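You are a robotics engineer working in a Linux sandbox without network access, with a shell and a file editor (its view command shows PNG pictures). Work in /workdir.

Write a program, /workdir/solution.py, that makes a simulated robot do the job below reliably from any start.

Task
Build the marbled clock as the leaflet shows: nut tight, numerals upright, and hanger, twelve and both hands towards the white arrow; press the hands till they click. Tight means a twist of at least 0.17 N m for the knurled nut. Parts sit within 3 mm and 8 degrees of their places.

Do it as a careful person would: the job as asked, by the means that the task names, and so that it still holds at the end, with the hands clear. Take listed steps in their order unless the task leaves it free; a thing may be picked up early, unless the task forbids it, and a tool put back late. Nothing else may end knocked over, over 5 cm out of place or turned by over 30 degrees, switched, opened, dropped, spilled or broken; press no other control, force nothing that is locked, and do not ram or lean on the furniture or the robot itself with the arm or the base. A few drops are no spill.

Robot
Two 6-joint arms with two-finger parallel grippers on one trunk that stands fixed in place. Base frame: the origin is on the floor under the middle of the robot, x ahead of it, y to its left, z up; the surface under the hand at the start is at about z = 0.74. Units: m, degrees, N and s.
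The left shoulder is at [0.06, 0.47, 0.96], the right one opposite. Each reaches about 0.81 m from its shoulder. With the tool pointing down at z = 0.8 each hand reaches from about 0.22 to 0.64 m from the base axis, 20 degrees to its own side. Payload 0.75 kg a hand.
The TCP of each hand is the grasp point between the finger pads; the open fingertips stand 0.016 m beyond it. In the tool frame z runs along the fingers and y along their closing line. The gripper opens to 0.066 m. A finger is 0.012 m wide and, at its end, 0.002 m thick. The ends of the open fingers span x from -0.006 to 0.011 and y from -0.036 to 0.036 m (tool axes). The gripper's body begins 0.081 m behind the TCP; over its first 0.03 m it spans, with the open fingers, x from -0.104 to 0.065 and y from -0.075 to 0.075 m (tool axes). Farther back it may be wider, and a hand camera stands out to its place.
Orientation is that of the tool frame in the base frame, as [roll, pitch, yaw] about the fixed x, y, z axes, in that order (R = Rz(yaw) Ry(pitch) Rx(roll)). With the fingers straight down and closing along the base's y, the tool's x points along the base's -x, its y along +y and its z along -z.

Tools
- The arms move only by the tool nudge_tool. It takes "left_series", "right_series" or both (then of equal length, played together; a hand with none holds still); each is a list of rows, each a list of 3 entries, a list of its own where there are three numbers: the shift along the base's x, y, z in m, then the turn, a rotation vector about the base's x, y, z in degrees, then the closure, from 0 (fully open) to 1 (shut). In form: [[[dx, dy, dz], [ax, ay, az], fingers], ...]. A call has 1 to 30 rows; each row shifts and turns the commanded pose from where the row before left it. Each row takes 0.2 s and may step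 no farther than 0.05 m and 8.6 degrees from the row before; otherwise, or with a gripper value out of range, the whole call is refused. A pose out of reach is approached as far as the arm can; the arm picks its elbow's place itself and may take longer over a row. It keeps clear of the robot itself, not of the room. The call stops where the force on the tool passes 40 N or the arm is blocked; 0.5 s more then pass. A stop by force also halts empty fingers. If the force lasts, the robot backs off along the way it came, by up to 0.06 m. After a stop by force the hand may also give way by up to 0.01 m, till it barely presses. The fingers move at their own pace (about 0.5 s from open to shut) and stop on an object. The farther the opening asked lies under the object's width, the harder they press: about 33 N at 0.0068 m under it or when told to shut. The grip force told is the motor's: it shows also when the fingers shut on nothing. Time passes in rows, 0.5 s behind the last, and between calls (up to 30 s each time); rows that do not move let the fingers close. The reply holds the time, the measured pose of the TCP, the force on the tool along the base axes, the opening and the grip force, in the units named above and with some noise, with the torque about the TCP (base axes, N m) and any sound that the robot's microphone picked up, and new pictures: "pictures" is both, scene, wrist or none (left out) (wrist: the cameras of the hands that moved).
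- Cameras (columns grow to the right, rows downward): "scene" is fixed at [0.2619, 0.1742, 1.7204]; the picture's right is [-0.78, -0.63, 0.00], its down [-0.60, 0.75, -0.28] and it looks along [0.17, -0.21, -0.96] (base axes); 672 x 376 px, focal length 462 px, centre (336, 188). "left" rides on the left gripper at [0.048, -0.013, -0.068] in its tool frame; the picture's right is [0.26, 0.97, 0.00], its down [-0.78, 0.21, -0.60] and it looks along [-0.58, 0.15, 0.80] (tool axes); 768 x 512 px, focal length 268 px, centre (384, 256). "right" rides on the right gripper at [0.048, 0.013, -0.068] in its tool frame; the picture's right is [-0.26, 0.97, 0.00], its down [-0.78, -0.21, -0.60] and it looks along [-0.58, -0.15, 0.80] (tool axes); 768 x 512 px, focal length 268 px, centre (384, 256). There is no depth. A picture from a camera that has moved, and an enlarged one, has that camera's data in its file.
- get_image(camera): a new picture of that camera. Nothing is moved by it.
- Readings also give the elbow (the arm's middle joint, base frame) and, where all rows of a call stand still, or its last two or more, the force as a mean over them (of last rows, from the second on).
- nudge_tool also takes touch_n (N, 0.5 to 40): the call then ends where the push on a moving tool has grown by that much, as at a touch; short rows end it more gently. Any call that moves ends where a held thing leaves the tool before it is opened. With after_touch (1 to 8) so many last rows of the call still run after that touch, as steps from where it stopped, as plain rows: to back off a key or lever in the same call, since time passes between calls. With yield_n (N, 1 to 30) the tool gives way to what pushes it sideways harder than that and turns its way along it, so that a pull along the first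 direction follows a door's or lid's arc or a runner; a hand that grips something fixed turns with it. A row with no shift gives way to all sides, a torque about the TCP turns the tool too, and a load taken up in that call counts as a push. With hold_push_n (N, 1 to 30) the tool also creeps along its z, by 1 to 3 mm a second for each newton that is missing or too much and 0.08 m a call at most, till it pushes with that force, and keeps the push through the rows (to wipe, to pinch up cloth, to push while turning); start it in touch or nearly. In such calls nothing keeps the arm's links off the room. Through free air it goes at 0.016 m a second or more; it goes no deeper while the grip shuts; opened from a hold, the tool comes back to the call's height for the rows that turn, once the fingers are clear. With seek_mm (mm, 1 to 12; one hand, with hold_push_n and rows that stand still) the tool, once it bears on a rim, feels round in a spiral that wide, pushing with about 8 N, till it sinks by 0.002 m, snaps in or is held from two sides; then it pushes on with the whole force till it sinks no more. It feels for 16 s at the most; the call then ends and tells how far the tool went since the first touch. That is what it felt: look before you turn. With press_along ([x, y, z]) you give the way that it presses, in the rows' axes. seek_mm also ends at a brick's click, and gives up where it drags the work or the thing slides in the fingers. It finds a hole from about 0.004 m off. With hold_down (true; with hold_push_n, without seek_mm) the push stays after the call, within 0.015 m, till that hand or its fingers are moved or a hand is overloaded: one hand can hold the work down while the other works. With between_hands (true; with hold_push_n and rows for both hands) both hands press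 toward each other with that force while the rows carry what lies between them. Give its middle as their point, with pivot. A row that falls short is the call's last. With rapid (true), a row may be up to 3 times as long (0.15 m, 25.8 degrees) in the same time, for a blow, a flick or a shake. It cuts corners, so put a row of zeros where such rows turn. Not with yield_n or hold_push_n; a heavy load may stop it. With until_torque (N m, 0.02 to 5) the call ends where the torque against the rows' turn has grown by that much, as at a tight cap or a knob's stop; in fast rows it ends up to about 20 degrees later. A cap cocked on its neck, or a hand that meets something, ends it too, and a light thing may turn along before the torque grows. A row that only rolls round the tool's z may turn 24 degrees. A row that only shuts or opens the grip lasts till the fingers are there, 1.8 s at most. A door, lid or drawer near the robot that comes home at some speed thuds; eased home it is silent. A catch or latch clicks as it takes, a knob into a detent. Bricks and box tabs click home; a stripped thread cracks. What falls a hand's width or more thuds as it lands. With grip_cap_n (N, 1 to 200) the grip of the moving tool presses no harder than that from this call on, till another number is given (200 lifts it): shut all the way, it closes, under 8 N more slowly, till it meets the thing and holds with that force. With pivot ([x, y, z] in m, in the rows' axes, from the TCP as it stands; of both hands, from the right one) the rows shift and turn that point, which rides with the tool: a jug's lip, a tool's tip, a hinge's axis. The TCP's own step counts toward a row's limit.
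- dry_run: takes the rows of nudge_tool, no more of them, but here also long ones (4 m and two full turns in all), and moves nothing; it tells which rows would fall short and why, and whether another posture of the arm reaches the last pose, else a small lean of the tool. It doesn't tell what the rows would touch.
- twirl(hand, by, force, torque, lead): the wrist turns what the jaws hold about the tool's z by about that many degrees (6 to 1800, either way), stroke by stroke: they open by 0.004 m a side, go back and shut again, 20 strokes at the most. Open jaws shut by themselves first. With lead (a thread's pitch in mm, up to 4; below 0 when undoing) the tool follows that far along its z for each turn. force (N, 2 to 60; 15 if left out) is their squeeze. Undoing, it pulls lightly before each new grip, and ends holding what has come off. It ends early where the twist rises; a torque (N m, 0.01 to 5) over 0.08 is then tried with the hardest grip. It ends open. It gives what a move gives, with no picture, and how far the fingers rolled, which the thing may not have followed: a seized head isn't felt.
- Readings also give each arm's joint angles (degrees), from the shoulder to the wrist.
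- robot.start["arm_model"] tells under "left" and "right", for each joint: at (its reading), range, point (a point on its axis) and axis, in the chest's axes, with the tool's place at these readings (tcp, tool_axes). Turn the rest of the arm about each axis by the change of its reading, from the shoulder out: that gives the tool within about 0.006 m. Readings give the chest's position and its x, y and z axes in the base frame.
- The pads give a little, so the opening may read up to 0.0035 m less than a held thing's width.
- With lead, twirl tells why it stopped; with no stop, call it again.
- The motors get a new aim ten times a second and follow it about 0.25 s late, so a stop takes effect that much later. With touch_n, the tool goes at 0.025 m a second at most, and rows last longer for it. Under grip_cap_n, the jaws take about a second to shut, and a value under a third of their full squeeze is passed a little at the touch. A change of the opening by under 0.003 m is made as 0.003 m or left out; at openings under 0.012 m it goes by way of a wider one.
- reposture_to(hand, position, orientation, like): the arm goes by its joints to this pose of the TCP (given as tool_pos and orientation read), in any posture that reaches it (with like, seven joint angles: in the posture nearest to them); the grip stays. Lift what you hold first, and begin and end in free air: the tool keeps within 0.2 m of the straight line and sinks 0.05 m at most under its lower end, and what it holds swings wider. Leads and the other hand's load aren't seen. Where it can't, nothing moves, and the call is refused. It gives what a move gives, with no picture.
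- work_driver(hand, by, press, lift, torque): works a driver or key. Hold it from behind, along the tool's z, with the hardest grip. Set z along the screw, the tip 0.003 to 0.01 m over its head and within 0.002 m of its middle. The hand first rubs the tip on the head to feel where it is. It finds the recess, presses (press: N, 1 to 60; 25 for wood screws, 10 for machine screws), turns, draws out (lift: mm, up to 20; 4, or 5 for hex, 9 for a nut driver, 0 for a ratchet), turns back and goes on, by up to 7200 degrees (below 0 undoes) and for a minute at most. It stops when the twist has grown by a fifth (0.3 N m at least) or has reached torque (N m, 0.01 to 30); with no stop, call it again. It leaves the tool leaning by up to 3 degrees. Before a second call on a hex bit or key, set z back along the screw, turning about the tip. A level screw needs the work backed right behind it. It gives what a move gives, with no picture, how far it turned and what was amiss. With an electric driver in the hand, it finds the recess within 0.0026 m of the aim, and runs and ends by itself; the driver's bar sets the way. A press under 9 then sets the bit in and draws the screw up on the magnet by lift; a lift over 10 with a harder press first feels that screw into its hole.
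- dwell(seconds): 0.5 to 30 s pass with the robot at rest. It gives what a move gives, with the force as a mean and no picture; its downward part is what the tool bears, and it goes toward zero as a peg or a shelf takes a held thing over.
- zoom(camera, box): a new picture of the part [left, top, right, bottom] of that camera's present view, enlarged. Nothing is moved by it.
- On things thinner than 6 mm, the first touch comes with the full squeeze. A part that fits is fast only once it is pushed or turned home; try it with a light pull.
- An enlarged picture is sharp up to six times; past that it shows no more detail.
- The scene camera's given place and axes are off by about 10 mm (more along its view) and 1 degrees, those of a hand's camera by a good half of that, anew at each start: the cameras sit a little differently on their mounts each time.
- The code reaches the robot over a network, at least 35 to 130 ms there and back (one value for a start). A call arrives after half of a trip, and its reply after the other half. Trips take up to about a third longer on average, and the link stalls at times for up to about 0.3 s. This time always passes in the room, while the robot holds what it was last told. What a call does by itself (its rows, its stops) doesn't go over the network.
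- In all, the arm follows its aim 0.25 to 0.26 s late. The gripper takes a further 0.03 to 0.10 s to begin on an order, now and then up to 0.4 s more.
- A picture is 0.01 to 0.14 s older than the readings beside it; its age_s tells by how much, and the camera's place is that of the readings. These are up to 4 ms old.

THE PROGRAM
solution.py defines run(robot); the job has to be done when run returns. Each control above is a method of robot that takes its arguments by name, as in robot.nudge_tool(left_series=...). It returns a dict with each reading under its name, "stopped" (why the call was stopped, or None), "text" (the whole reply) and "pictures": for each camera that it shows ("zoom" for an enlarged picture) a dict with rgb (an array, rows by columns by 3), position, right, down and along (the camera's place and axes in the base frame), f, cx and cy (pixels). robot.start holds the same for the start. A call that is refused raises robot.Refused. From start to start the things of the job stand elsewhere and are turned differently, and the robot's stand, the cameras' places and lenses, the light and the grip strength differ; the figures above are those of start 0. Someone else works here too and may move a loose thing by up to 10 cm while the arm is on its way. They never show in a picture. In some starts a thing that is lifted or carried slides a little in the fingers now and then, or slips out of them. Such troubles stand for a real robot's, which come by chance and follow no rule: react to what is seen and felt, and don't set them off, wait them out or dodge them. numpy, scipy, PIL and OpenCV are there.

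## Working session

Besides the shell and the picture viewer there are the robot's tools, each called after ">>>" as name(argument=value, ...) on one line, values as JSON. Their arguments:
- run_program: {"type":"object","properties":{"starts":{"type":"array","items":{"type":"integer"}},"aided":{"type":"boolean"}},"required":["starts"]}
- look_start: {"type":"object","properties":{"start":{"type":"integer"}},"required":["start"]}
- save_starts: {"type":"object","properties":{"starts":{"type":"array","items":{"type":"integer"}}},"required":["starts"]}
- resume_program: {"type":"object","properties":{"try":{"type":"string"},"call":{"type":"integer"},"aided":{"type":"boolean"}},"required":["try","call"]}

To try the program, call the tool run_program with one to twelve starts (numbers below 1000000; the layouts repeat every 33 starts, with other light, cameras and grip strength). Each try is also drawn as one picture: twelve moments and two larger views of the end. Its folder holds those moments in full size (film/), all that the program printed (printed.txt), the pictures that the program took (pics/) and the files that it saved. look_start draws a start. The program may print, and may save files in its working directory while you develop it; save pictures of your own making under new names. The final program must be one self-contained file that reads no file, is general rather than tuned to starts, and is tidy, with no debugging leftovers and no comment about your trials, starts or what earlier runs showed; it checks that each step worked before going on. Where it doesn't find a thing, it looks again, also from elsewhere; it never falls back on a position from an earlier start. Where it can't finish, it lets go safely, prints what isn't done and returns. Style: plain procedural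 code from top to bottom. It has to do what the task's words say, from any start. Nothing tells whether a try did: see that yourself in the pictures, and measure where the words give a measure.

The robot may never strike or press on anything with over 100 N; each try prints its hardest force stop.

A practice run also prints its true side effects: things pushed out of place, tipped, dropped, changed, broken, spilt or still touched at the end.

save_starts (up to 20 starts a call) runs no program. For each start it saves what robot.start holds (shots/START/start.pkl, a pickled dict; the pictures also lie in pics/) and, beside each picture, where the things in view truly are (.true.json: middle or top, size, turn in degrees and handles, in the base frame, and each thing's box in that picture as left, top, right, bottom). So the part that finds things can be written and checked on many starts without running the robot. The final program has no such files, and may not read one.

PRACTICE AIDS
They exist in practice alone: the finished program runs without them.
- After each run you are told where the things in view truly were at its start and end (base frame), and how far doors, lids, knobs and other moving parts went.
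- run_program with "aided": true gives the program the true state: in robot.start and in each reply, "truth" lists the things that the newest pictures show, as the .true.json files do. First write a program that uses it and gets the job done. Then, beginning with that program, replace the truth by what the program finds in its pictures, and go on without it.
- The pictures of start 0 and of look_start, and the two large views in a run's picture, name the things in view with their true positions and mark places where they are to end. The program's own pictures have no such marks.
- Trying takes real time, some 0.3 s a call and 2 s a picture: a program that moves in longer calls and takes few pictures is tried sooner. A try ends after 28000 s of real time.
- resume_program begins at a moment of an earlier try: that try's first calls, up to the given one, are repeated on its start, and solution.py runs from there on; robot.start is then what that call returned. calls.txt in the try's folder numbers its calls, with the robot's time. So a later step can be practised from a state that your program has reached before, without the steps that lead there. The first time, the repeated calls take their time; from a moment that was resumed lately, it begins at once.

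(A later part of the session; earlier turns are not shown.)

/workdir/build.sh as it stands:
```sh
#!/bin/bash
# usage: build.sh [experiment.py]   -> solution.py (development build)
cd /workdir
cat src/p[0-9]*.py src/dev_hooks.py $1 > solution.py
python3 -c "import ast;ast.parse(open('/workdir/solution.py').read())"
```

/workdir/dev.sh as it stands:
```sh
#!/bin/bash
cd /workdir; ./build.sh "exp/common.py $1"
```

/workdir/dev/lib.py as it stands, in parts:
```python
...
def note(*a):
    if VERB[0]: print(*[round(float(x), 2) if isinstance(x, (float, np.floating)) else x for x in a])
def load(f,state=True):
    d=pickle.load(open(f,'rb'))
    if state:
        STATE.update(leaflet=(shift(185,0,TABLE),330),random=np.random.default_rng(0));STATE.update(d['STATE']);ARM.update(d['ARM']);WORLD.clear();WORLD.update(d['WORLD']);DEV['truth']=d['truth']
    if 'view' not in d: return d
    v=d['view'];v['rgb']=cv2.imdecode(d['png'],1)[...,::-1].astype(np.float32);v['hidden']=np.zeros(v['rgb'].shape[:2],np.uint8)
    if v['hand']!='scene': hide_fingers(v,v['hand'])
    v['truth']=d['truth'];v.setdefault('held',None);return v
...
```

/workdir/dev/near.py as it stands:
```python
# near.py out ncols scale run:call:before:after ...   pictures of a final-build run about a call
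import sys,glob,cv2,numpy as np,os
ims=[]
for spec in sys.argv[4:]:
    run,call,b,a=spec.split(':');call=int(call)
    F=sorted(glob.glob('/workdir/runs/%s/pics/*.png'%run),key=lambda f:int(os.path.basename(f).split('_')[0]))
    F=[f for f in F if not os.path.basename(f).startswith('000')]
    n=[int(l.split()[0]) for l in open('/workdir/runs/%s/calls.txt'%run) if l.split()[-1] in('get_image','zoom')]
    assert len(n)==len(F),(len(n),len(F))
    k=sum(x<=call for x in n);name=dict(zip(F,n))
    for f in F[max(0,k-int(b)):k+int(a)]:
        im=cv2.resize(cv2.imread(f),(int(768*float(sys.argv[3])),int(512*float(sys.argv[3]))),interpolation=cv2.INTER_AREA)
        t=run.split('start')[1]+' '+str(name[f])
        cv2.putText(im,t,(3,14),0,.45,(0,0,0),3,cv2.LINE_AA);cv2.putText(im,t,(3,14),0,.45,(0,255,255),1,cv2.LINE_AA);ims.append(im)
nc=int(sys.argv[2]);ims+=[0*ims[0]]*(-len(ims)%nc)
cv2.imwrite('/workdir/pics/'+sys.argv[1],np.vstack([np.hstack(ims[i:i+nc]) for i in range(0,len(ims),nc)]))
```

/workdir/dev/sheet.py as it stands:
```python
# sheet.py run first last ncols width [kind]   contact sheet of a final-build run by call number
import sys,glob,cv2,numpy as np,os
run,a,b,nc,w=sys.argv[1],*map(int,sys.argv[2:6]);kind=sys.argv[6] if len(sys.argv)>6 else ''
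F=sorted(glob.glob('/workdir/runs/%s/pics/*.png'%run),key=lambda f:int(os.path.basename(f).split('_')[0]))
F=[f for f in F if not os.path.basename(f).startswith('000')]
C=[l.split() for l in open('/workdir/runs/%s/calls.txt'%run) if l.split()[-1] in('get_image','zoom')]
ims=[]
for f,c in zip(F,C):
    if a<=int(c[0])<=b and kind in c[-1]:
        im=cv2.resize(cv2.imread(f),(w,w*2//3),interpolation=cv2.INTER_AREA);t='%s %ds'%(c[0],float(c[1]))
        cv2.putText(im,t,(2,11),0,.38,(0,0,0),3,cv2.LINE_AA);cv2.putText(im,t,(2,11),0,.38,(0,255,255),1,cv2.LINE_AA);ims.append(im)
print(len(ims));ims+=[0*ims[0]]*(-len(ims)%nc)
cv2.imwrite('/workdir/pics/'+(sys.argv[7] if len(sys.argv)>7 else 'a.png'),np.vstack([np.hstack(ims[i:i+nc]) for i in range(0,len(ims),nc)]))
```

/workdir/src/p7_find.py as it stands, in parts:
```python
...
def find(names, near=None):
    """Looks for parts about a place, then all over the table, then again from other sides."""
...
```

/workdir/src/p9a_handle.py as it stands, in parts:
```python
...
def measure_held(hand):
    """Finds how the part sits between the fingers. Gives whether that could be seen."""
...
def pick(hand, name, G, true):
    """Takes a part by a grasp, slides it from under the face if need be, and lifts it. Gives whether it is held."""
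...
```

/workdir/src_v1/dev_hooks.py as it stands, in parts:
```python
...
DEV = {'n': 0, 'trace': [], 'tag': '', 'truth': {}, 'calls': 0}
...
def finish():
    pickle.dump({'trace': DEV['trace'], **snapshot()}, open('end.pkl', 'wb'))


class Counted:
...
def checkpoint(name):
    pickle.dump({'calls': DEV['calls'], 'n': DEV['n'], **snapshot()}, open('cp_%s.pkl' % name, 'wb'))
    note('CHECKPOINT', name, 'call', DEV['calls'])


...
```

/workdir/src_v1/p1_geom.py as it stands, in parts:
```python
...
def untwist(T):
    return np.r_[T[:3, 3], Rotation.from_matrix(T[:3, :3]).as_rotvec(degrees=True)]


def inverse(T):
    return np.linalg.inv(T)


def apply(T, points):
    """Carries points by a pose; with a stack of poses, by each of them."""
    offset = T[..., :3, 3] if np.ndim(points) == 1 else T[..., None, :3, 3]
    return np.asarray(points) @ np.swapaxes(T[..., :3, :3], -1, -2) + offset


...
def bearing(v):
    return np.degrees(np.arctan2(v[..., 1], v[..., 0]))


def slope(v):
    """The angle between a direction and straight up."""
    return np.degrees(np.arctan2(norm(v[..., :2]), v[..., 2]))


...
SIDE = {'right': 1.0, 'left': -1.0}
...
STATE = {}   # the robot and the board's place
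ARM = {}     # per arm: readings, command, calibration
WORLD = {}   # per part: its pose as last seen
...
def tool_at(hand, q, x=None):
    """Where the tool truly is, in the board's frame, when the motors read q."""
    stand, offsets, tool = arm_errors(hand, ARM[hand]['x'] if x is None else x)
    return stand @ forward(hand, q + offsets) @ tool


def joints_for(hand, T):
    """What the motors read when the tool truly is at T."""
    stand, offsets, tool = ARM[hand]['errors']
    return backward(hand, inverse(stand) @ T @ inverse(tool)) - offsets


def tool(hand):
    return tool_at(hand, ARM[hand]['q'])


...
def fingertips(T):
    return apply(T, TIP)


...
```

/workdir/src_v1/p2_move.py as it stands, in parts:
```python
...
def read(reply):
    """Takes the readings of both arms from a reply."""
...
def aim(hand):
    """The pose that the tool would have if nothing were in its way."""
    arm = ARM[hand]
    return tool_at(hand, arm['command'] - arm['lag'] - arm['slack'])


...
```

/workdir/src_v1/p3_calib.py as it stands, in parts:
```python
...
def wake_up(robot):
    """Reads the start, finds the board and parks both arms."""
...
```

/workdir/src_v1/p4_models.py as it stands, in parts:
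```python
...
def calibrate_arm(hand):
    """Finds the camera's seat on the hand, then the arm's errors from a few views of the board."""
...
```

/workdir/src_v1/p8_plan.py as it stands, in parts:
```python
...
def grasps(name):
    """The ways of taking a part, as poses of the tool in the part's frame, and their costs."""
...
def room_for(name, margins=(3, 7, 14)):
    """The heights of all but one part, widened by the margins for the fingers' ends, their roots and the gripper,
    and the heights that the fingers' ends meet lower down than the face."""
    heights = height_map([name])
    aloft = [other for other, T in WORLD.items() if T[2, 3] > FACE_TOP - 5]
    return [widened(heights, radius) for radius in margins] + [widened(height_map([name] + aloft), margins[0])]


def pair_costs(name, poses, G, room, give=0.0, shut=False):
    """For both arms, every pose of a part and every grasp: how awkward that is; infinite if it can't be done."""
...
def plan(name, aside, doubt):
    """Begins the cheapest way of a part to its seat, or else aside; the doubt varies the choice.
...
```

View /workdir/runs/054_start1064/film.png

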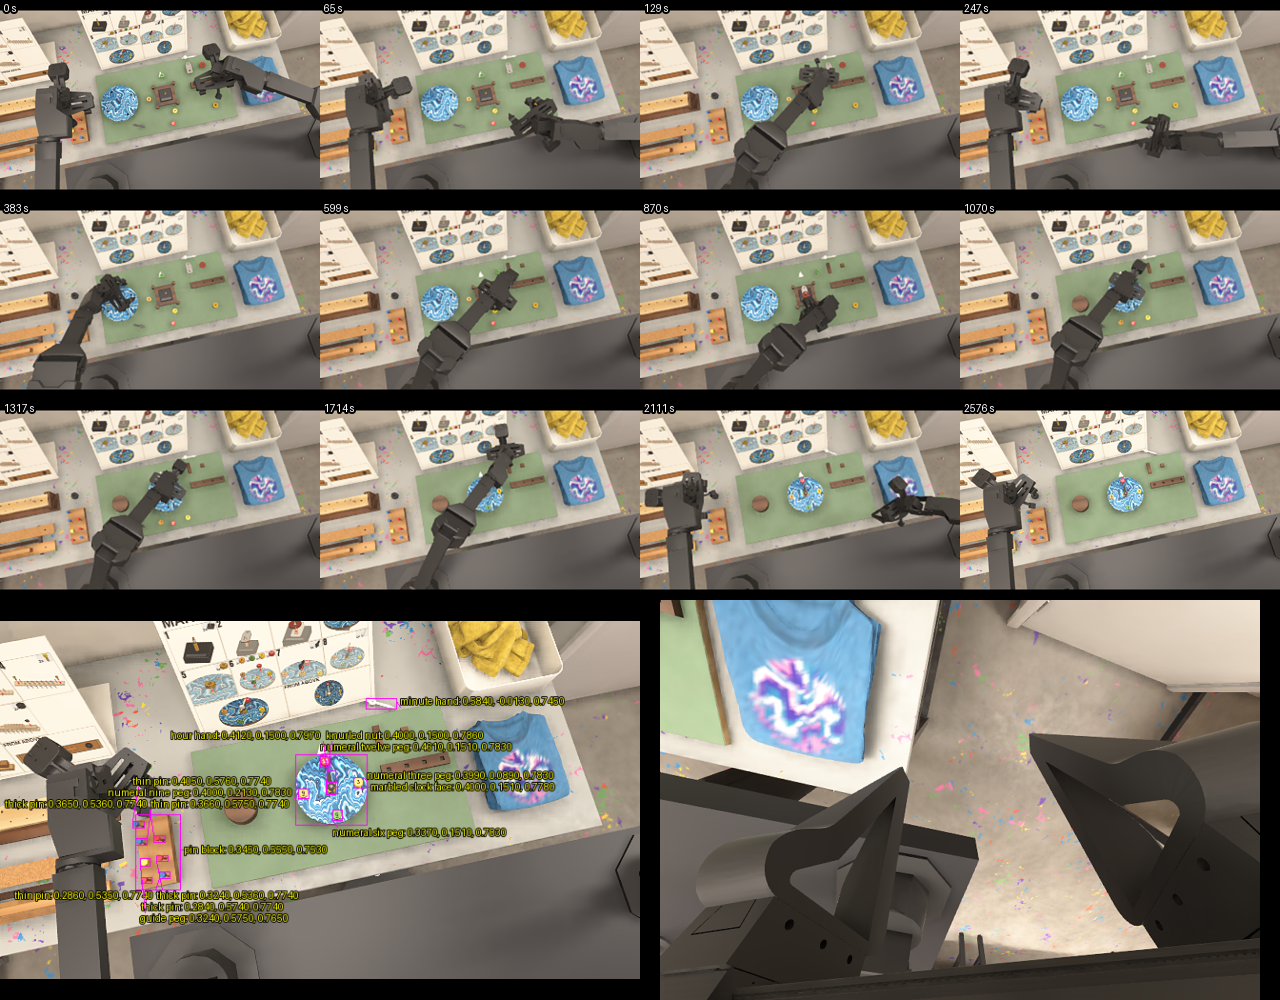

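```bash
cd /workdir; awk '$4=="zoom"||$4=="get_image"{printf "%s:%d%s ",$1,$2,substr($4,1,1)}' runs/054_start1064/calls.txt | cut -c1-900; echo; python3 dev/sheet.py 054_start1064 60 420 12 128 zoom a.png
```

```text
9:18g 11:20g 14:34g 16:37g 19:47g 23:62g 25:65g 27:68g 31:84g 35:100g 37:103g 39:105g 42:116g 44:119g 46:122g 48:127g 49:127z 51:129g 52:129z 54:131g 55:131z 57:133g 58:134z 60:137g 61:138z 63:140g 64:140z 66:144g 67:144z 69:146g 70:146z 72:151g 73:151z 75:153g 76:153z 78:158g 79:158z 81:160g 82:160z 84:165g 85:165z 87:167g 88:168z 90:173g 91:173z 93:175g 94:175z 96:178g 97:178z 99:180g 100:180z 102:184g 103:184z 105:186g 106:186z 108:189g 109:190z 111:192g 112:192z 114:196g 115:196z 117:198g 118:198z 120:205g 121:205z 123:207g 124:207z 126:210g 127:210z 129:212g 130:212z 134:226g 138:244g 140:247g 143:257g 147:270g 149:273g 152:281g 154:284g 157:291g 159:293g 162:301g 164:303g 166:306g 167:306z 169:308g 170:309z 172:312g 173:312z 175:314g 176:314z 178:318g 179:318z 181:321g 182:321z 184:325g 185:325z 187:327g 188:327z 190:332g 191:333z 193:335g 194:335z 198:350g 200:353g 202:355g 204:35

67
```

View /workdir/pics/a.png

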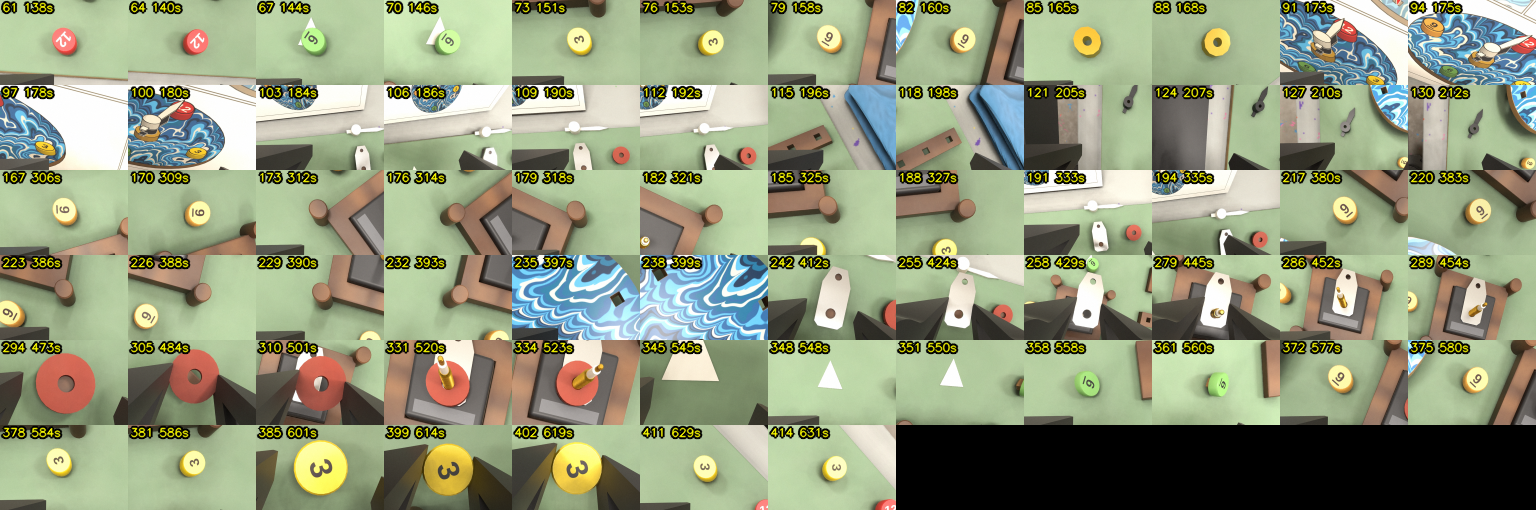

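```bash
cd /workdir; awk '$2>1640 && ($4=="zoom"||$4=="get_image"){printf "%s:%d%s ",$1,$2,substr($4,1,1)}' runs/054_start1064/calls.txt | cut -c1-1000; echo; python3 dev/sheet.py 054_start1064 1130 1420 8 192 zoom a.png
```

```text
1182:1647g 1183:1647z 1191:1656z 1193:1661g 1194:1661z 1206:1670z 1213:1678g 1214:1678z 1216:1680g 1217:1680z 1219:1687g 1220:1687z 1236:1703g 1237:1704z 1239:1706g 1240:1706z 1243:1716g 1244:1716z 1257:1733g 1258:1733z 1260:1735g 1261:1736z 1263:1738g 1265:1740g 1267:1743g 1268:1743z 1270:1745g 1271:1745z 1273:1749g 1274:1749z 1276:1751g 1277:1752z 1279:1755g 1280:1755z 1282:1758g 1283:1758z 1286:1769g 1288:1772g 1290:1775g 1292:1779g 1294:1783g 1295:1784z 1297:1785g 1298:1786z 1301:1795g 1302:1795z 1304:1798g 1305:1798z 1307:1802g 1308:1802z 1310:1804g 1311:1804z 1313:1807g 1314:1807z 1316:1809g 1317:1809z 1319:1814g 1323:1831g 1325:1834g 1328:1844g 1332:1857g 1334:1860g 1337:1869g 1339:1871g 1342:1878g 1344:1880g 1347:1888g 1349:1890g 1351:1895g 1352:1896z 1354:1898g 1355:1898z 1357:1902g 1358:1902z 1360:1904g 1361:1904z 1364:1913g 1365:1913z 1367:1915g 1368:1915z 1370:1920g 1371:1920z 1373:1923g 1374:1923z 1378:1940g 1380:1943g 1382:1945g 1384:1949g 1386:1952g 1388:1955g 1390:1959g

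49
```

View /workdir/pics/a.png

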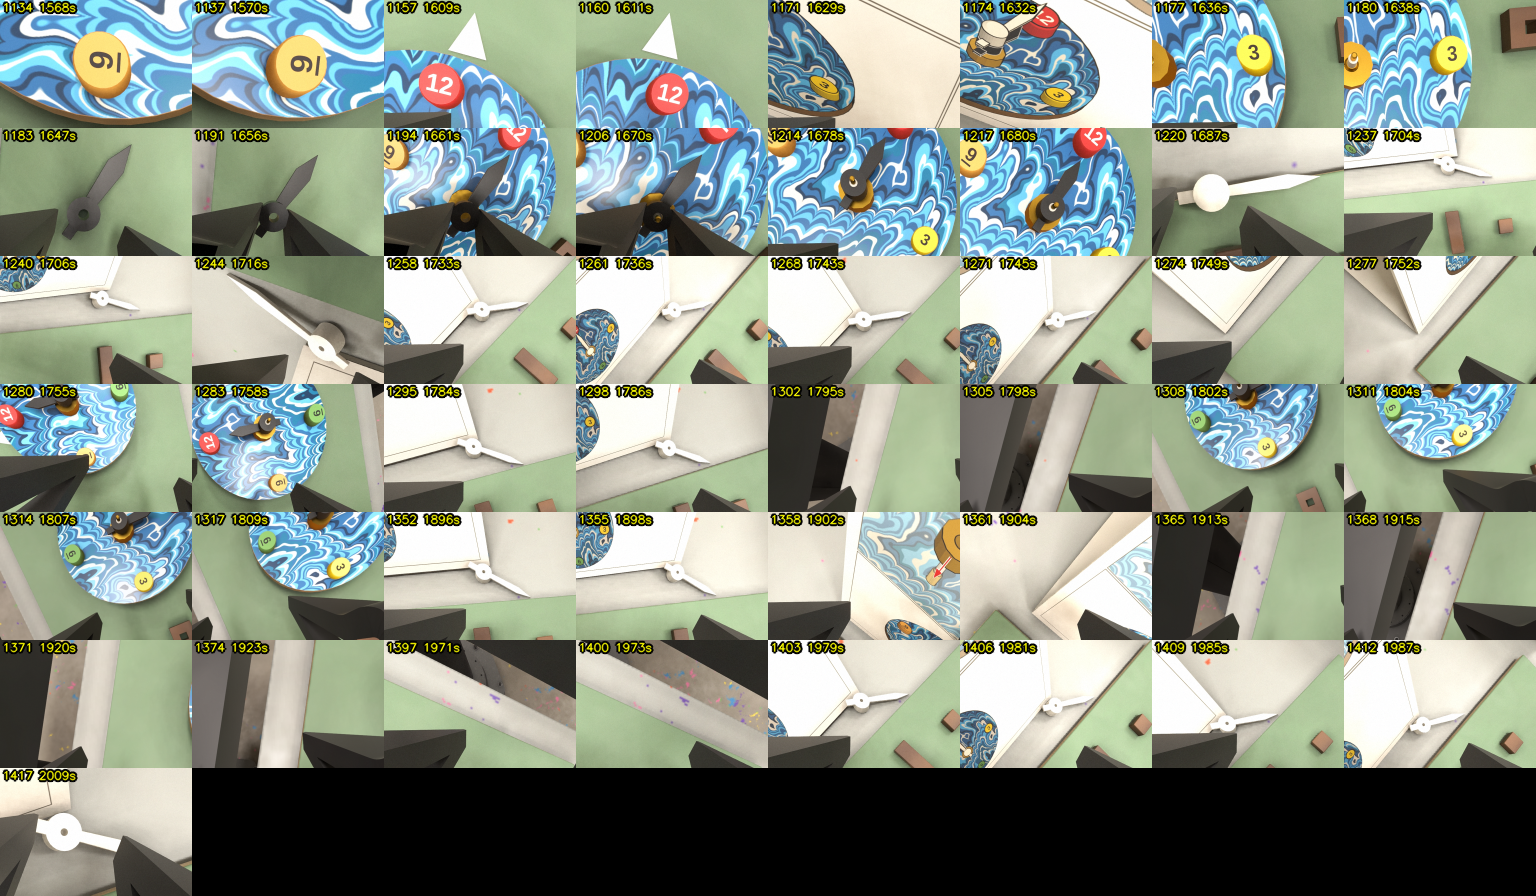

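```bash
cd /workdir; sed -n '1217,1244p' runs/054_start1064/calls.txt | tr '\n' ';'; echo; python3 dev/near.py b.png 2 0.9 054_start1064:1220:2:2; for r in 046_start107 050_start239 051_start338 051_start371 051_start404; do echo == $r; grep -n -A14 "plan minute" runs/$r/notes.txt | grep -v " pic \| face \| calib" | cut -c1-190 | head -8; done
```

```text
1217 1680.9 s zoom;1218 1687.3 s nudge_tool;1219 1687.3 s get_image;1220 1687.7 s zoom;1221 1689.0 s nudge_tool;1222 1690.0 s nudge_tool;1223 1690.7 s nudge_tool;1224 1691.5 s nudge_tool;1225 1692.7 s nudge_tool;1226 1693.6 s nudge_tool;1227 1694.3 s nudge_tool;1228 1695.1 s nudge_tool;1229 1696.3 s nudge_tool;1230 1697.3 s nudge_tool;1231 1698.1 s nudge_tool;1232 1699.0 s nudge_tool;1233 1700.2 s nudge_tool;1234 1701.4 s nudge_tool;1235 1703.8 s nudge_tool;1236 1703.9 s get_image;1237 1704.0 s zoom;1238 1706.0 s nudge_tool;1239 1706.1 s get_image;1240 1706.2 s zoom;1241 1714.4 s nudge_tool;1242 1715.9 s nudge_tool;1243 1716.0 s get_image;1244 1716.3 s zoom;
== 046_start107
651:1244.4 plan minute left total 8.88 lean 25.03 G [-2.99 -7.23 13.33] [ 0.92 -0.38  0.  ]
655-1260.4 again minute [-0.02  0.02 -0.07 -0.6  -0.84 -0.59] 0.97 0.96
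656-1268.1 picked minute miss [-1.4  -0.73 -0.96] opening 15.7 q [  42.28   64.86   40.38   -4.35   52.31 -155.35]
658-1271.0 held minute [-0.12 -0.16 -0.96 -1.19 -0.36 -0.51] outline 0.95 share 0.93 match 1.0 opening 15.7
659-1271.0 targets minute direct 0.05 staged 8.11 True
664-1276.8 held minute [-0.04 -0.03  0.34  0.03 -0.14  0.08] outline 0.92 share 0.93 match 1.0 opening 15.7
665-1279.0 lower 0 wanted 10.81 height 10.7 off [ 1.21 -1.77] pull 0.5 F [-6.7  7.1  2.3]
== 050_start239
562:1037.8 plan minute left total 8.96 lean 25.03 G [-2.99 -7.23 13.33] [ 0.92 -0.38  0.  ]
567-1044.1 again minute [-0.57 -0.   -0.01 -0.06 -0.77 -0.61] 0.95 0.98
568-1051.1 picked minute miss [-0.93 -0.94  1.96] opening 0.0 q [  42.43   64.72   41.29   -5.02   50.55 -154.96]
575-1060.0 search minute [ 188.94 -141.65  746.44] tilt 170.02 outline 0.65 share 0.75 gap 0.94 0.49 1.07
576:1060.0 plan minute right total inf lean 14.58 G [  4.45   0.   -11.77] [ 0. -1. -0.]
577:1060.0 plan minute right total inf lean 14.58 G [  4.45   0.   -11.77] [ 0. -1. -0.]
578-1060.0 plan drag minute left 13.9 3.11 [ -7.65 -18.48   0.  ] 0 150.0 -45
582-1070.3 again minute [-0.66 -0.02 -0.52 -0.84 -0.4  -0.3 ] 0.34 0.81
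== 051_start338
687:1343.4 plan minute left total 7.04 lean 25.03 G [-2.99 -7.23 14.83] [ 0.92 -0.38  0.  ]
692-1350.2 again minute [ 0.47  0.13  1.28 -0.24 -0.84 -0.66] 0.97 1.0
693-1358.0 picked minute miss [-0.27  1.17  0.32] opening 15.7 q [  42.43   64.92   40.4    -4.42   51.49 -155.52]
695-1360.9 held minute [-0.45 -0.97 -0.91 -3.13  0.2   0.01] outline 0.93 share 0.95 match 1.0 opening 15.7
696-1360.9 targets minute direct 0.09 staged 8.15 True
701-1366.7 held minute [-0.11  0.01  0.29 -0.47 -0.08  0.09] outline 0.84 share 0.95 match 1.0 opening 15.7
== 051_start371
561:1047.9 plan minute right total inf lean 7.58 G [  4.45   0.   -11.77] [ 0. -1. -0.]
562:1047.9 plan minute right total inf lean 7.58 G [  4.45   0.   -11.77] [ 0. -1. -0.]
563:1047.9 plan minute right total 91.01 lean 35.0 G [  7.    -5.73 -12.26] [ 0.51 -0.63  0.59]
568-1064.0 again minute [-1.38 -1.66  0.89 -1.51  2.08  1.  ] 0.57 0.42
569-1074.7 picked minute miss [-1.24 -2.68 -7.13] opening 15.6 q [ 41.39  70.62  32.14  12.63  47.52 159.76]
570-1077.7 targets minute direct inf staged 66.25 False
--
583:1102.5 plan minute left total 2.96 lean 25.0 G [ 7.23  2.99 10.83] [-0.38  0.92  0.  ]
== 051_start404
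654:1347.0 plan minute left total 7.02 lean 25.02 G [-2.99 -7.23 14.83] [ 0.92 -0.38  0.  ]
658-1353.7 again minute [-0.15 -0.09  0.15  0.03 -0.97 -0.76] 0.95 0.97
659-1361.3 picked minute miss [ 0.5  -0.1  -1.09] opening 15.6 q [  42.61   64.45   40.94   -5.23   52.14 -154.81]
661-1364.6 held minute [-0.23 -0.57 -0.89 -0.41 -0.1  -0.27] outline 0.92 share 0.84 match 1.0 opening 15.6
662-1364.6 targets minute direct 0.03 staged 8.09 True
667-1370.4 held minute [-0.1  -0.1   0.4  -0.88  0.16  0.16] outline 0.92 share 0.9 match 1.0 opening 15.6
668-1373.6 lower 0 wanted 9.67 height 10.85 off [0.83 0.66] pull 0.5 F [ 0.7 -0.9  3.8]
```

View /workdir/pics/b.png

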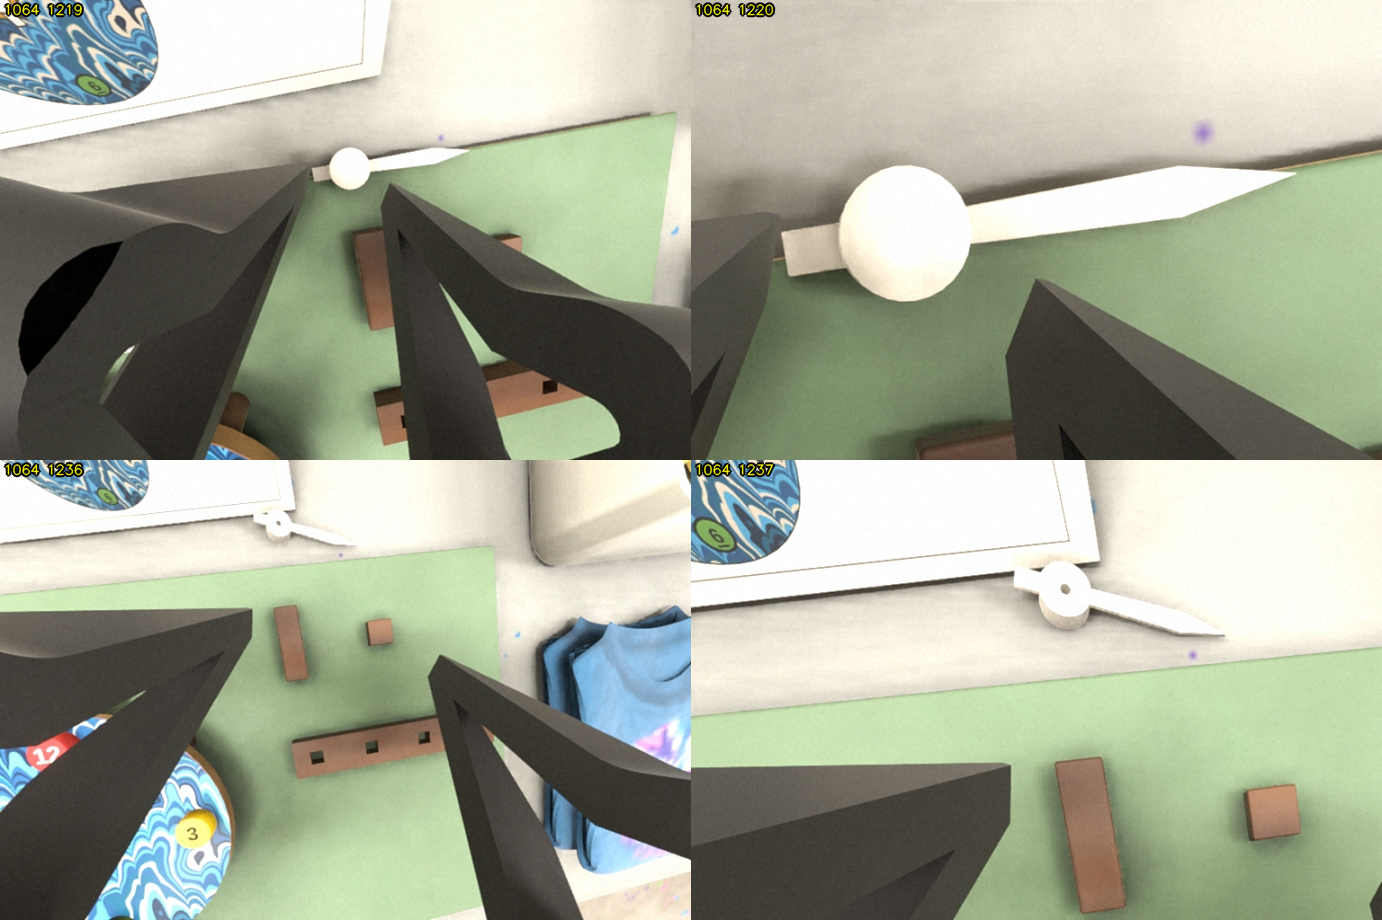

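```bash
cd /workdir; cat exp/common.py; cat exp/full.py; ls runs/050_start239/*.pkl | grep cp_; grep CHECK runs/050_start239/notes.txt runs/051_start338/notes.txt runs/051_start404/notes.txt runs/046_start107/notes.txt | grep hour; sed -n 560,570p runs/050_start239/notes.txt | cut -c1-200; cat > /tmp/tr.py <<'E'
exec(open('/workdir/dev/lib.py').read())
for run,t0,t1 in (('050_start239',1043,1052),('051_start338',1349,1359),('051_start404',1352,1362),('046_start107',1259,1269)):
    d=load('/workdir/runs/%s/end.pkl'%run)
    L=open('/workdir/runs/%s/notes.txt'%run).read().split('\n')
    n=[int(l.split()[2]) for l in L if ' pic ' in l and l.endswith('pick_minute') and t0<float(l.split()[0])<t1][-1]
    v=load('/workdir/runs/%s/v%03d.pkl'%(run,n));P=WORLD['minute']
    print(run,P[:3,3],DEV['truth'].get('minute hand'))
    for tr in d['trace']:
        if t0<tr[2]<t1:
            T=tool_at(tr[1],tr[3]);print('  %.1f'%tr[2],'tip in part',apply(inverse(P),fingertips(T)),'tips',fingertips(T),'open',tr[8],'F',tr[6],tr[9])
E
python3 /tmp/tr.py; grep -n "def pinch" -A10 src/p1_geom.py; grep -n "^TIP" src/*.py
```

```text
NAMES = {'hanger': 'clock hanger', 'washer': 'rubber washer', 'face': 'marbled clock face', 'nut': 'knurled nut', 'hour': 'hour hand', 'minute': 'minute hand',
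         'twelve': 'numeral twelve peg', 'three': 'numeral three peg', 'six': 'numeral six peg', 'nine': 'numeral nine peg', 'movement': 'clock movement'}
BACK = {'hanger': 14, 'hour': 12, 'minute': 21}


def start_number():
    import os
    return int(os.getcwd().split('start')[-1].split('_')[0])


def truth(name):
    """reference point (hole/hub, mid height), yaw, tilt in the board frame"""
    ns = {}
    exec(open('/workdir/dev/layouts.py').read(), ns)
    c = ns['layout'](start_number())[1]
    t = DEV['truth'][NAMES[name]]
    yaw = wrap(t['yaw'] + 90)
    p = np.array(t['centre']) * 1000 - [*c, 0] - BACK.get(name, 0) * turn(2, yaw)[:3, 0]
    return p, yaw, t['tilt']


def centre(name):
    ns = {}
    exec(open('/workdir/dev/layouts.py').read(), ns)
    return np.array(DEV['truth'][NAMES[name]]['centre']) * 1000 - [*ns['layout'](start_number())[1], 0]




def get_ready(name):
    while True:
        if name not in WORLD:
            find([name])
        hand, G, true, S, onward = plan(name, False, 0.3)
        if pick(hand, name, G):
            break
    measure_held(hand)
    seat, direct = best_target(hand, name, places(name))
    entry = ENTRY[name]
    ahead = (seat @ inverse(ARM[hand]['grip']))[:2, 0]
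    carry(hand, shift(*ahead * -27 * (name in PEGS), entry + 10) @ seat)
    view = look(hand)
    offset = follow_face(view) if STATE['face_on'] else 0.0
    measure_held(hand)
    seat, cost = best_target(hand, name, places(name), abs(places(name) - seat)[:, :3, :3].max((1, 2)) * 10)
    return hand, raised(seat, offset), entry


def done_step(name, ok):
    note('STEP', name, ok, *[(n, *truth(n)) for n in ('movement', 'hanger', 'face', name) if NAMES.get(n) in DEV['truth']])
    if ok:
        checkpoint(name)


def run(robot):
    steps = list(STEPS)
    if RESUME:
        restore(robot, RESUME)
        steps = steps[[s[0] for s in steps].index(RESUME.split('cp_')[1][:-4]) + 1:] if 'cp_found' not in RESUME else steps
    else:
        wake_up(Counted(robot))
        DEV['tag'] = 'boot'
        for hand in ('left', 'right'):
            note('arm', hand, calibrate_arm(hand))
        note('found', find(PART_NAMES))
        checkpoint('found')
    DEV['watch'] = WATCH
    for name, step in steps:
        ok = step()
        note('STEP', name, ok, *[(n, *truth(n)) for n in ('movement', 'hanger', 'face', name) if NAMES.get(n) in DEV['truth']])
        if not ok:
            print('failed', name)
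            break
        checkpoint(name)
        if name == UNTIL:
            break
    for hand in SIDE:
        park(hand)
    finish()
runs/050_start239/cp_face.pkl
runs/050_start239/cp_found.pkl
runs/050_start239/cp_hanger.pkl
runs/050_start239/cp_hour.pkl
runs/050_start239/cp_nine.pkl
runs/050_start239/cp_nut.pkl
runs/050_start239/cp_six.pkl
runs/050_start239/cp_three.pkl
runs/050_start239/cp_twelve.pkl
runs/050_start239/cp_washer.pkl
runs/050_start239/notes.txt:1037.8 CHECKPOINT hour call 823
runs/051_start338/notes.txt:1343.4 CHECKPOINT hour call 982
runs/051_start404/notes.txt:1347.0 CHECKPOINT hour call 990
runs/046_start107/notes.txt:1244.4 CHECKPOINT hour call 948
1037.8 STEP hour True ('movement', array([  0.,   0., 780.]), 0.0, 0) ('hanger', array([  0.,  -1., 770.]), 0.0, 0) ('face', array([  0.,   0., 778.]), 1.0, 0) ('hour', array([  0.01,  -0.42, 797.  ])
1037.8 CHECKPOINT hour call 823
1037.8 plan minute left total 8.96 lean 25.03 G [-2.99 -7.23 13.33] [ 0.92 -0.38  0.  ]
1044.1 pic 176 left pick_minute
1044.1 calib left 0 0.0 [0. 0. 0. 0. 0. 0.] 0.0 0.48 False
1044.1 calib left 15 0.6 [ 5.07 -5.11  2.3  -0.69 -0.28  0.78] 0.51 14.41 True
1044.1 pic 177 left pick_minute
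1044.1 again minute [-0.57 -0.   -0.01 -0.06 -0.77 -0.61] 0.95 0.98
1051.1 picked minute miss [-0.93 -0.94  1.96] opening 0.0 q [  42.43   64.72   41.29   -5.02   50.55 -154.96]
1057.8 pic 178 left inspect_minute
1057.8 calib left 110 1.0 [ 0.14 -0.29  0.36 -0.05  0.07  0.02] 1.05 0.48 False
050_start239 [ 159.95 -129.88  757.5 ] {'name': 'minute hand', 'centre': [0.56, -0.001, 0.757], 'size': [0.017, 0.074, 0.011], 'yaw': 179.0, 'tilt': 0, 'foot_top_z': [0.752, 0.763]}
  1044.1 tip in part [-4.43 -4.84 22.41] tips [ 155.14 -125.41  779.9 ] open 27.799999999999997 F [ 1.7 -0.9  3.6] (24, {})
  1045.8 tip in part [-2.1  -1.37 11.19] tips [ 158.59 -127.77  768.68] open 27.799999999999997 F [-12.3   9.1   3.2] (3, {})
  1046.5 tip in part [-1.6  -0.52 13.17] tips [ 159.45 -128.28  770.67] open 27.799999999999997 F [ 16.8 -16.7  -5.8] (1, {})
  1047.5 tip in part [-0.28 -0.13  5.34] tips [ 159.83 -129.6   762.84] open 27.799999999999997 F [-14.4  13.9   3.4] (2, {})
  1048.2 tip in part [-0.08  0.85  4.8 ] tips [ 160.8  -129.81  762.29] open 27.799999999999997 F [-15.5  13.9   3.1] (1, {})
  1049.4 tip in part [0.07 3.6  1.95] tips [ 163.55 -129.98  759.44] open 27.799999999999997 F [-7.1  7.2  4.2] (3, {})
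  1050.2 tip in part [-0.71  2.87 -1.65] tips [ 162.83 -129.2   755.85] open 27.799999999999997 F [-14.5  13.7   3. ] (1, {})
  1051.1 tip in part [1.55 4.73 0.5 ] tips [ 164.67 -131.47  758.  ] open 0.0 F [ 1.9 -3.5  2.1] (1, {'grip_cap_n': 200})
  1051.9 tip in part [1.37 4.15 1.05] tips [ 164.09 -131.28  758.55] open 0.0 F [-10.7   8.5   0. ] (1, {})
051_start338 [ 160.16 -129.79  757.49] {'name': 'minute hand', 'centre': [0.56, -0.001, 0.757], 'size': [0.017, 0.074, 0.011], 'yaw': 179.0, 'tilt': 0, 'foot_top_z': [0.752, 0.763]}
  1350.2 tip in part [-6.38 -6.2  20.01] tips [ 154.   -123.35  777.5 ] open 28.0 F [-11.9  12.4   1.8] (24, {})
  1351.7 tip in part [-0.49  0.01 17.25] tips [ 160.17 -129.3   774.74] open 28.0 F [-14.2  12.7   3.1] (2, {})
  1352.7 tip in part [0.84 0.24 7.42] tips [ 160.39 -130.63  764.91] open 28.0 F [-13.   11.3   2.6] (2, {})
  1353.5 tip in part [1.4  1.84 7.87] tips [ 161.99 -131.21  765.37] open 28.0 F [-15.6  14.1   2.9] (1, {})
  1354.2 tip in part [-0.08  0.6   5.05] tips [ 160.76 -129.71  762.54] open 28.0 F [ 7.  -7.  -5.6] (1, {})
  1355.0 tip in part [1.74 1.03 9.08] tips [ 161.17 -131.53  766.57] open 28.0 F [ 15.  -14.4  -5.3] (1, {})
  1356.2 tip in part [1.35 1.34 4.74] tips [ 161.49 -131.14  762.24] open 28.0 F [-13.1  10.8   3.4] (3, {})
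  1357.0 tip in part [2.44 2.36 2.78] tips [ 162.5  -132.24  760.27] open 28.0 F [-16.8  13.8   3.9] (1, {})
  1358.0 tip in part [3.3  3.89 2.01] tips [ 164.02 -133.12  759.5 ] open 15.7 F [ 10.9 -11.6   2.7] (1, {'grip_cap_n': 200})
051_start404 [ 160.12 -129.54  757.49] {'name': 'minute hand', 'centre': [0.56, -0.001, 0.757], 'size': [0.017, 0.074, 0.011], 'yaw': 179.0, 'tilt': 0, 'foot_top_z': [0.752, 0.763]}
  1353.7 tip in part [-4.09 -6.07 23.07] tips [ 154.06 -125.41  780.56] open 27.799999999999997 F [-0.5  0.5  3.3] (24, {})
  1355.4 tip in part [-5.27 -2.39  7.85] tips [ 157.75 -124.26  765.34] open 27.799999999999997 F [-14.7  12.4   3.8] (3, {})
  1356.4 tip in part [-1.28  0.06 13.75] tips [ 160.17 -128.26  771.24] open 27.799999999999997 F [ 9.8 -7.8 -5.8] (2, {})
  1357.2 tip in part [-0.06  0.35 17.71] tips [ 160.45 -129.48  775.21] open 27.799999999999997 F [ 7.4 -6.6 -6.4] (1, {})
  1358.1 tip in part [-0.56 -0.55 16.24] tips [ 159.56 -128.97  773.73] open 27.799999999999997 F [-3.5  4.4  3.2] (1, {})
  1359.1 tip in part [0.42 1.02 6.62] tips [ 161.13 -129.97  764.12] open 27.799999999999997 F [-14.4  12.5   3.7] (2, {})
  1360.3 tip in part [0.56 1.36 3.06] tips [ 161.47 -130.11  760.56] open 27.799999999999997 F [-14.7  12.6   3.2] (3, {})
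  1361.3 tip in part [0.85 2.12 3.36] tips [ 162.23 -130.4   760.85] open 15.6 F [-15.   14.6   3.1] (1, {'grip_cap_n': 200})
046_start107 [ 159.98 -129.78  757.5 ] {'name': 'minute hand', 'centre': [0.56, -0.001, 0.757], 'size': [0.017, 0.074, 0.011], 'yaw': 179.0, 'tilt': 0, 'foot_top_z': [0.752, 0.763]}
  1260.4 tip in part [-1.67 -3.2  24.32] tips [ 156.78 -128.08  781.82] open 27.7 F [-0.1 -0.4  4.4] (66, {})
  1261.9 tip in part [ 0.82 -2.69 13.39] tips [ 157.28 -130.57  770.89] open 27.7 F [-13.4  10.4   2.6] (3, {})
  1262.6 tip in part [-1.1  -1.65  9.71] tips [ 158.33 -128.66  767.2 ] open 27.7 F [ 15.9 -15.7  -5.5] (1, {})
  1263.4 tip in part [-1.18 -2.24 11.63] tips [ 157.74 -128.58  769.13] open 27.7 F [ 7.7 -7.3 -6.1] (1, {})
  1264.2 tip in part [-1.   -0.67 13.4 ] tips [ 159.3  -128.77  770.9 ] open 27.7 F [-0.4  0.2 -6.2] (1, {})
  1265.1 tip in part [2.09 2.4  9.54] tips [ 162.35 -131.89  767.04] open 27.7 F [-16.3  12.5   3.4] (2, {})
  1265.9 tip in part [0.44 1.08 5.62] tips [ 161.05 -130.22  763.12] open 27.7 F [-9.7  8.4  2.6] (1, {})
  1267.1 tip in part [0.06 3.36 1.21] tips [ 163.33 -129.86  758.71] open 27.7 F [-16.4  14.7   3.9] (3, {})
  1268.1 tip in part [0.12 3.45 1.25] tips [ 163.42 -129.92  758.75] open 15.7 F [-12.4  10.5   3.6] (1, {'grip_cap_n': 200})
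159:def pinch(point, heading, lean):
160-    """The tool's pose with its fingertips at a point.
161-
162-    The camera's side faces the heading, and the fingers lean that way; at a lean of 30 degrees the
163-    camera is straight over the fingertips.
164-    """
165-    return frame(position=point) @ turn(2, heading) @ turn(1, -lean) @ turn(0, 180) @ shift(*-TIP)
166-
167-
168-def fingertips(T):
169-    return apply(T, TIP)
src/p1_geom.py:156:TIP = np.array([3.5, 0.0, 16.0])   # the middle of the fingertips' edge in the tool's frame
```

```bash
cd /workdir; cat > exp/edge.py <<'E'


plain_send = send


def send(hand, commands, free=True, **options):
    reply = plain_send(hand, commands, free, **options)
    if DEV.get('P') is not None:
        r = STATE['robot'].get_image(camera=hand)
        t = [t for t in r.get('truth') or [] if t['name'] == 'minute hand']
        note('W', apply(inverse(DEV['P']), fingertips(tool(hand))), 'aim', apply(inverse(DEV['P']), fingertips(aim(hand))), 'open', ARM[hand]['opening'], t and (t[0]['centre'], t[0]['yaw'], t[0]['tilt']))
    return reply


plain_approach = approach


def approach(hand, name, G):
    DEV['P'] = P = plain_approach(hand, name, G)
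    if P is not None:
        note('P', untwist(P), 'target', apply(inverse(P), fingertips(P @ G)))
    return P


def build(to_do):
    find(('face', 'hanger', 'washer', 'minute'))
    checkpoint('found')
    STATE['handling'] = 'minute'
    hand, G, true, S, onward = plan('minute', False, 0)
    ok = hand is not None and pick(hand, 'minute', G, true)
    DEV['P'] = None
    print('picked', ok, ok and measure_held(hand))
    finish()
    raise SystemExit


def run(robot):
    robot = Counted(robot)
    try:
        wake_up(robot) and calibrate_arm('left') and calibrate_arm('right') and build([])
    except SystemExit:
        pass
E
./dev.sh exp/edge.py; python3 -c "print([8+33*k for k in range(32,46)])"
cat > /tmp/g.py <<'E'
exec(open('/workdir/dev/lib.py').read())
load('/workdir/runs/051_start338/cp_hour.pkl')
G,pref=grasps('minute');room=room_for('minute');P=WORLD['minute']
for give in (0,4):
  c=pair_costs('minute',P[None],G,room,give)[:,0]
  for k,j in zip(*np.nonzero(np.isfinite(c))):
    T=P@G[j];print(give,list(SIDE)[k],'heading %.0f'%bearing(T[:3,0]),'lean %.0f'%(90-slope(T[:3,0])),'closing',G[j][:3,1],'cost %.1f pref %.0f'%(c[k,j],pref[j]),joints_for(list(SIDE)[k],T))
E
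python3 /tmp/g.py
```

```text
[1064, 1097, 1130, 1163, 1196, 1229, 1262, 1295, 1328, 1361, 1394, 1427, 1460, 1493]
0 right heading -158 lean -55 closing [-0.92 -0.38  0.  ] cost 7.6 pref 5 [ 51.1   63.58  57.15 -72.93  26.46  90.62]
0 right heading -158 lean -45 closing [-0.92 -0.38  0.  ] cost 5.9 pref 5 [ 49.97  65.56  47.07 -39.7   34.08  57.42]
0 right heading -135 lean -45 closing [-0.71 -0.71  0.  ] cost 5.5 pref 9 [44.4  62.01 54.4  -0.8  21.16  2.4 ]
0 right heading -113 lean -45 closing [-0.38 -0.92  0.  ] cost 6.7 pref 0 [ 38.88  66.47  45.91  36.35  34.88 -50.83]
0 right heading -135 lean -35 closing [-0.71 -0.71  0.  ] cost 9.4 pref 9 [44.45 68.34 36.71 -1.5  42.52  3.09]
0 left heading 157 lean -55 closing [-0.92  0.38  0.  ] cost 7.5 pref 5 [ 46.11  56.08  72.95 -89.89  21.18 109.58]
0 left heading 180 lean -55 closing [-1.  0.  0.] cost 7.7 pref 9 [ 51.66  64.15  55.33 -63.98  45.5   98.3 ]
0 left heading 112 lean -45 closing [-0.38  0.92  0.  ] cost 4.8 pref 0 [ 33.17  58.87  61.53  57.16  30.93 -73.3 ]
0 left heading 157 lean -45 closing [-0.92  0.38  0.  ] cost 4.8 pref 5 [ 45.03  56.42  65.67 -43.55  23.3   63.12]
0 left heading 180 lean -45 closing [-1.  0.  0.] cost 5.6 pref 9 [ 49.74  64.4   48.87 -44.48  47.38  79.48]
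0 left heading 112 lean -35 closing [-0.38  0.92  0.  ] cost 5.2 pref 0 [ 34.73  61.85  50.39  33.25  41.33 -49.47]
0 left heading 134 lean -35 closing [-0.71  0.71  0.  ] cost 3.7 pref 9 [39.19 57.76 57.9  10.83 30.38 -9.34]
0 left heading 157 lean -35 closing [-0.92  0.38  0.  ] cost 3.9 pref 5 [ 43.86  59.48  54.31 -17.37  36.22  36.88]
0 left heading 179 lean -35 closing [-1.  0.  0.] cost 8.4 pref 9 [ 47.59  67.91  37.02 -27.01  55.73  62.44]
0 left heading 134 lean -25 closing [-0.71  0.71  0.  ] cost 4.2 pref 9 [39.44 65.17 39.2   7.57 51.54 -6.1 ]
0 left heading 157 lean -25 closing [-0.92  0.38  0.  ] cost 6.6 pref 5 [42.68 67.28 34.89 -5.86 55.69 25.34]
0 left heading -23 lean 25 closing [ 0.92 -0.38  0.  ] cost 2.0 pref 5 [  42.76   65.31   39.37   -5.65   53.53 -154.33]
0 left heading -1 lean 35 closing [ 1. -0.  0.] cost 3.1 pref 9 [  47.87   66.72   40.09  -27.15   54.2  -116.44]
4 right heading -158 lean -55 closing [-0.92 -0.38  0.  ] cost 6.6 pref 5 [ 51.1   63.58  57.15 -72.93  26.46  90.62]
4 right heading -158 lean -45 closing [-0.92 -0.38  0.  ] cost 5.9 pref 5 [ 49.97  65.56  47.07 -39.7   34.08  57.42]
4 right heading -135 lean -45 closing [-0.71 -0.71  0.  ] cost 5.5 pref 9 [44.4  62.01 54.4  -0.8  21.16  2.4 ]
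4 right heading -113 lean -45 closing [-0.38 -0.92  0.  ] cost 6.7 pref 0 [ 38.88  66.47  45.91  36.35  34.88 -50.83]
4 right heading -135 lean -35 closing [-0.71 -0.71  0.  ] cost 9.4 pref 9 [44.45 68.34 36.71 -1.5  42.52  3.09]
4 right heading 67 lean 45 closing [0.38 0.92 0.  ] cost 2.7 pref 0 [ 38.6   65.55  49.18  39.88  33.02 125.18]
4 left heading 112 lean -55 closing [-0.38  0.92  0.  ] cost 7.3 pref 0 [  31.76   58.66   68.43   89.54   29.35 -105.6 ]
4 left heading 157 lean -55 closing [-0.92  0.38  0.  ] cost 6.5 pref 5 [ 46.11  56.08  72.95 -89.89  21.18 109.58]
4 left heading 180 lean -55 closing [-1.  0.  0.] cost 6.7 pref 9 [ 51.66  64.15  55.33 -63.98  45.5   98.3 ]
4 left heading 112 lean -45 closing [-0.38  0.92  0.  ] cost 4.8 pref 0 [ 33.17  58.87  61.53  57.16  30.93 -73.3 ]
4 left heading 157 lean -45 closing [-0.92  0.38  0.  ] cost 4.8 pref 5 [ 45.03  56.42  65.67 -43.55  23.3   63.12]
4 left heading 180 lean -45 closing [-1.  0.  0.] cost 5.6 pref 9 [ 49.74  64.4   48.87 -44.48  47.38  79.48]
4 left heading 112 lean -35 closing [-0.38  0.92  0.  ] cost 4.2 pref 0 [ 34.73  61.85  50.39  33.25  41.33 -49.47]
4 left heading 134 lean -35 closing [-0.71  0.71  0.  ] cost 3.7 pref 9 [39.19 57.76 57.9  10.83 30.38 -9.34]
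4 left heading 157 lean -35 closing [-0.92  0.38  0.  ] cost 3.9 pref 5 [ 43.86  59.48  54.31 -17.37  36.22  36.88]
4 left heading 179 lean -35 closing [-1.  0.  0.] cost 8.4 pref 9 [ 47.59  67.91  37.02 -27.01  55.73  62.44]
4 left heading 134 lean -25 closing [-0.71  0.71  0.  ] cost 4.2 pref 9 [39.44 65.17 39.2   7.57 51.54 -6.1 ]
4 left heading 157 lean -25 closing [-0.92  0.38  0.  ] cost 6.6 pref 5 [42.68 67.28 34.89 -5.86 55.69 25.34]
4 left heading -23 lean 25 closing [ 0.92 -0.38  0.  ] cost 2.0 pref 5 [  42.76   65.31   39.37   -5.65   53.53 -154.33]
4 left heading -23 lean 35 closing [ 0.92 -0.38  0.  ] cost 1.6 pref 5 [  43.95   58.67   56.66  -17.37   35.01 -142.72]
4 left heading -1 lean 35 closing [ 1. -0.  0.] cost 3.1 pref 9 [  47.87   66.72   40.09  -27.15   54.2  -116.44]
```

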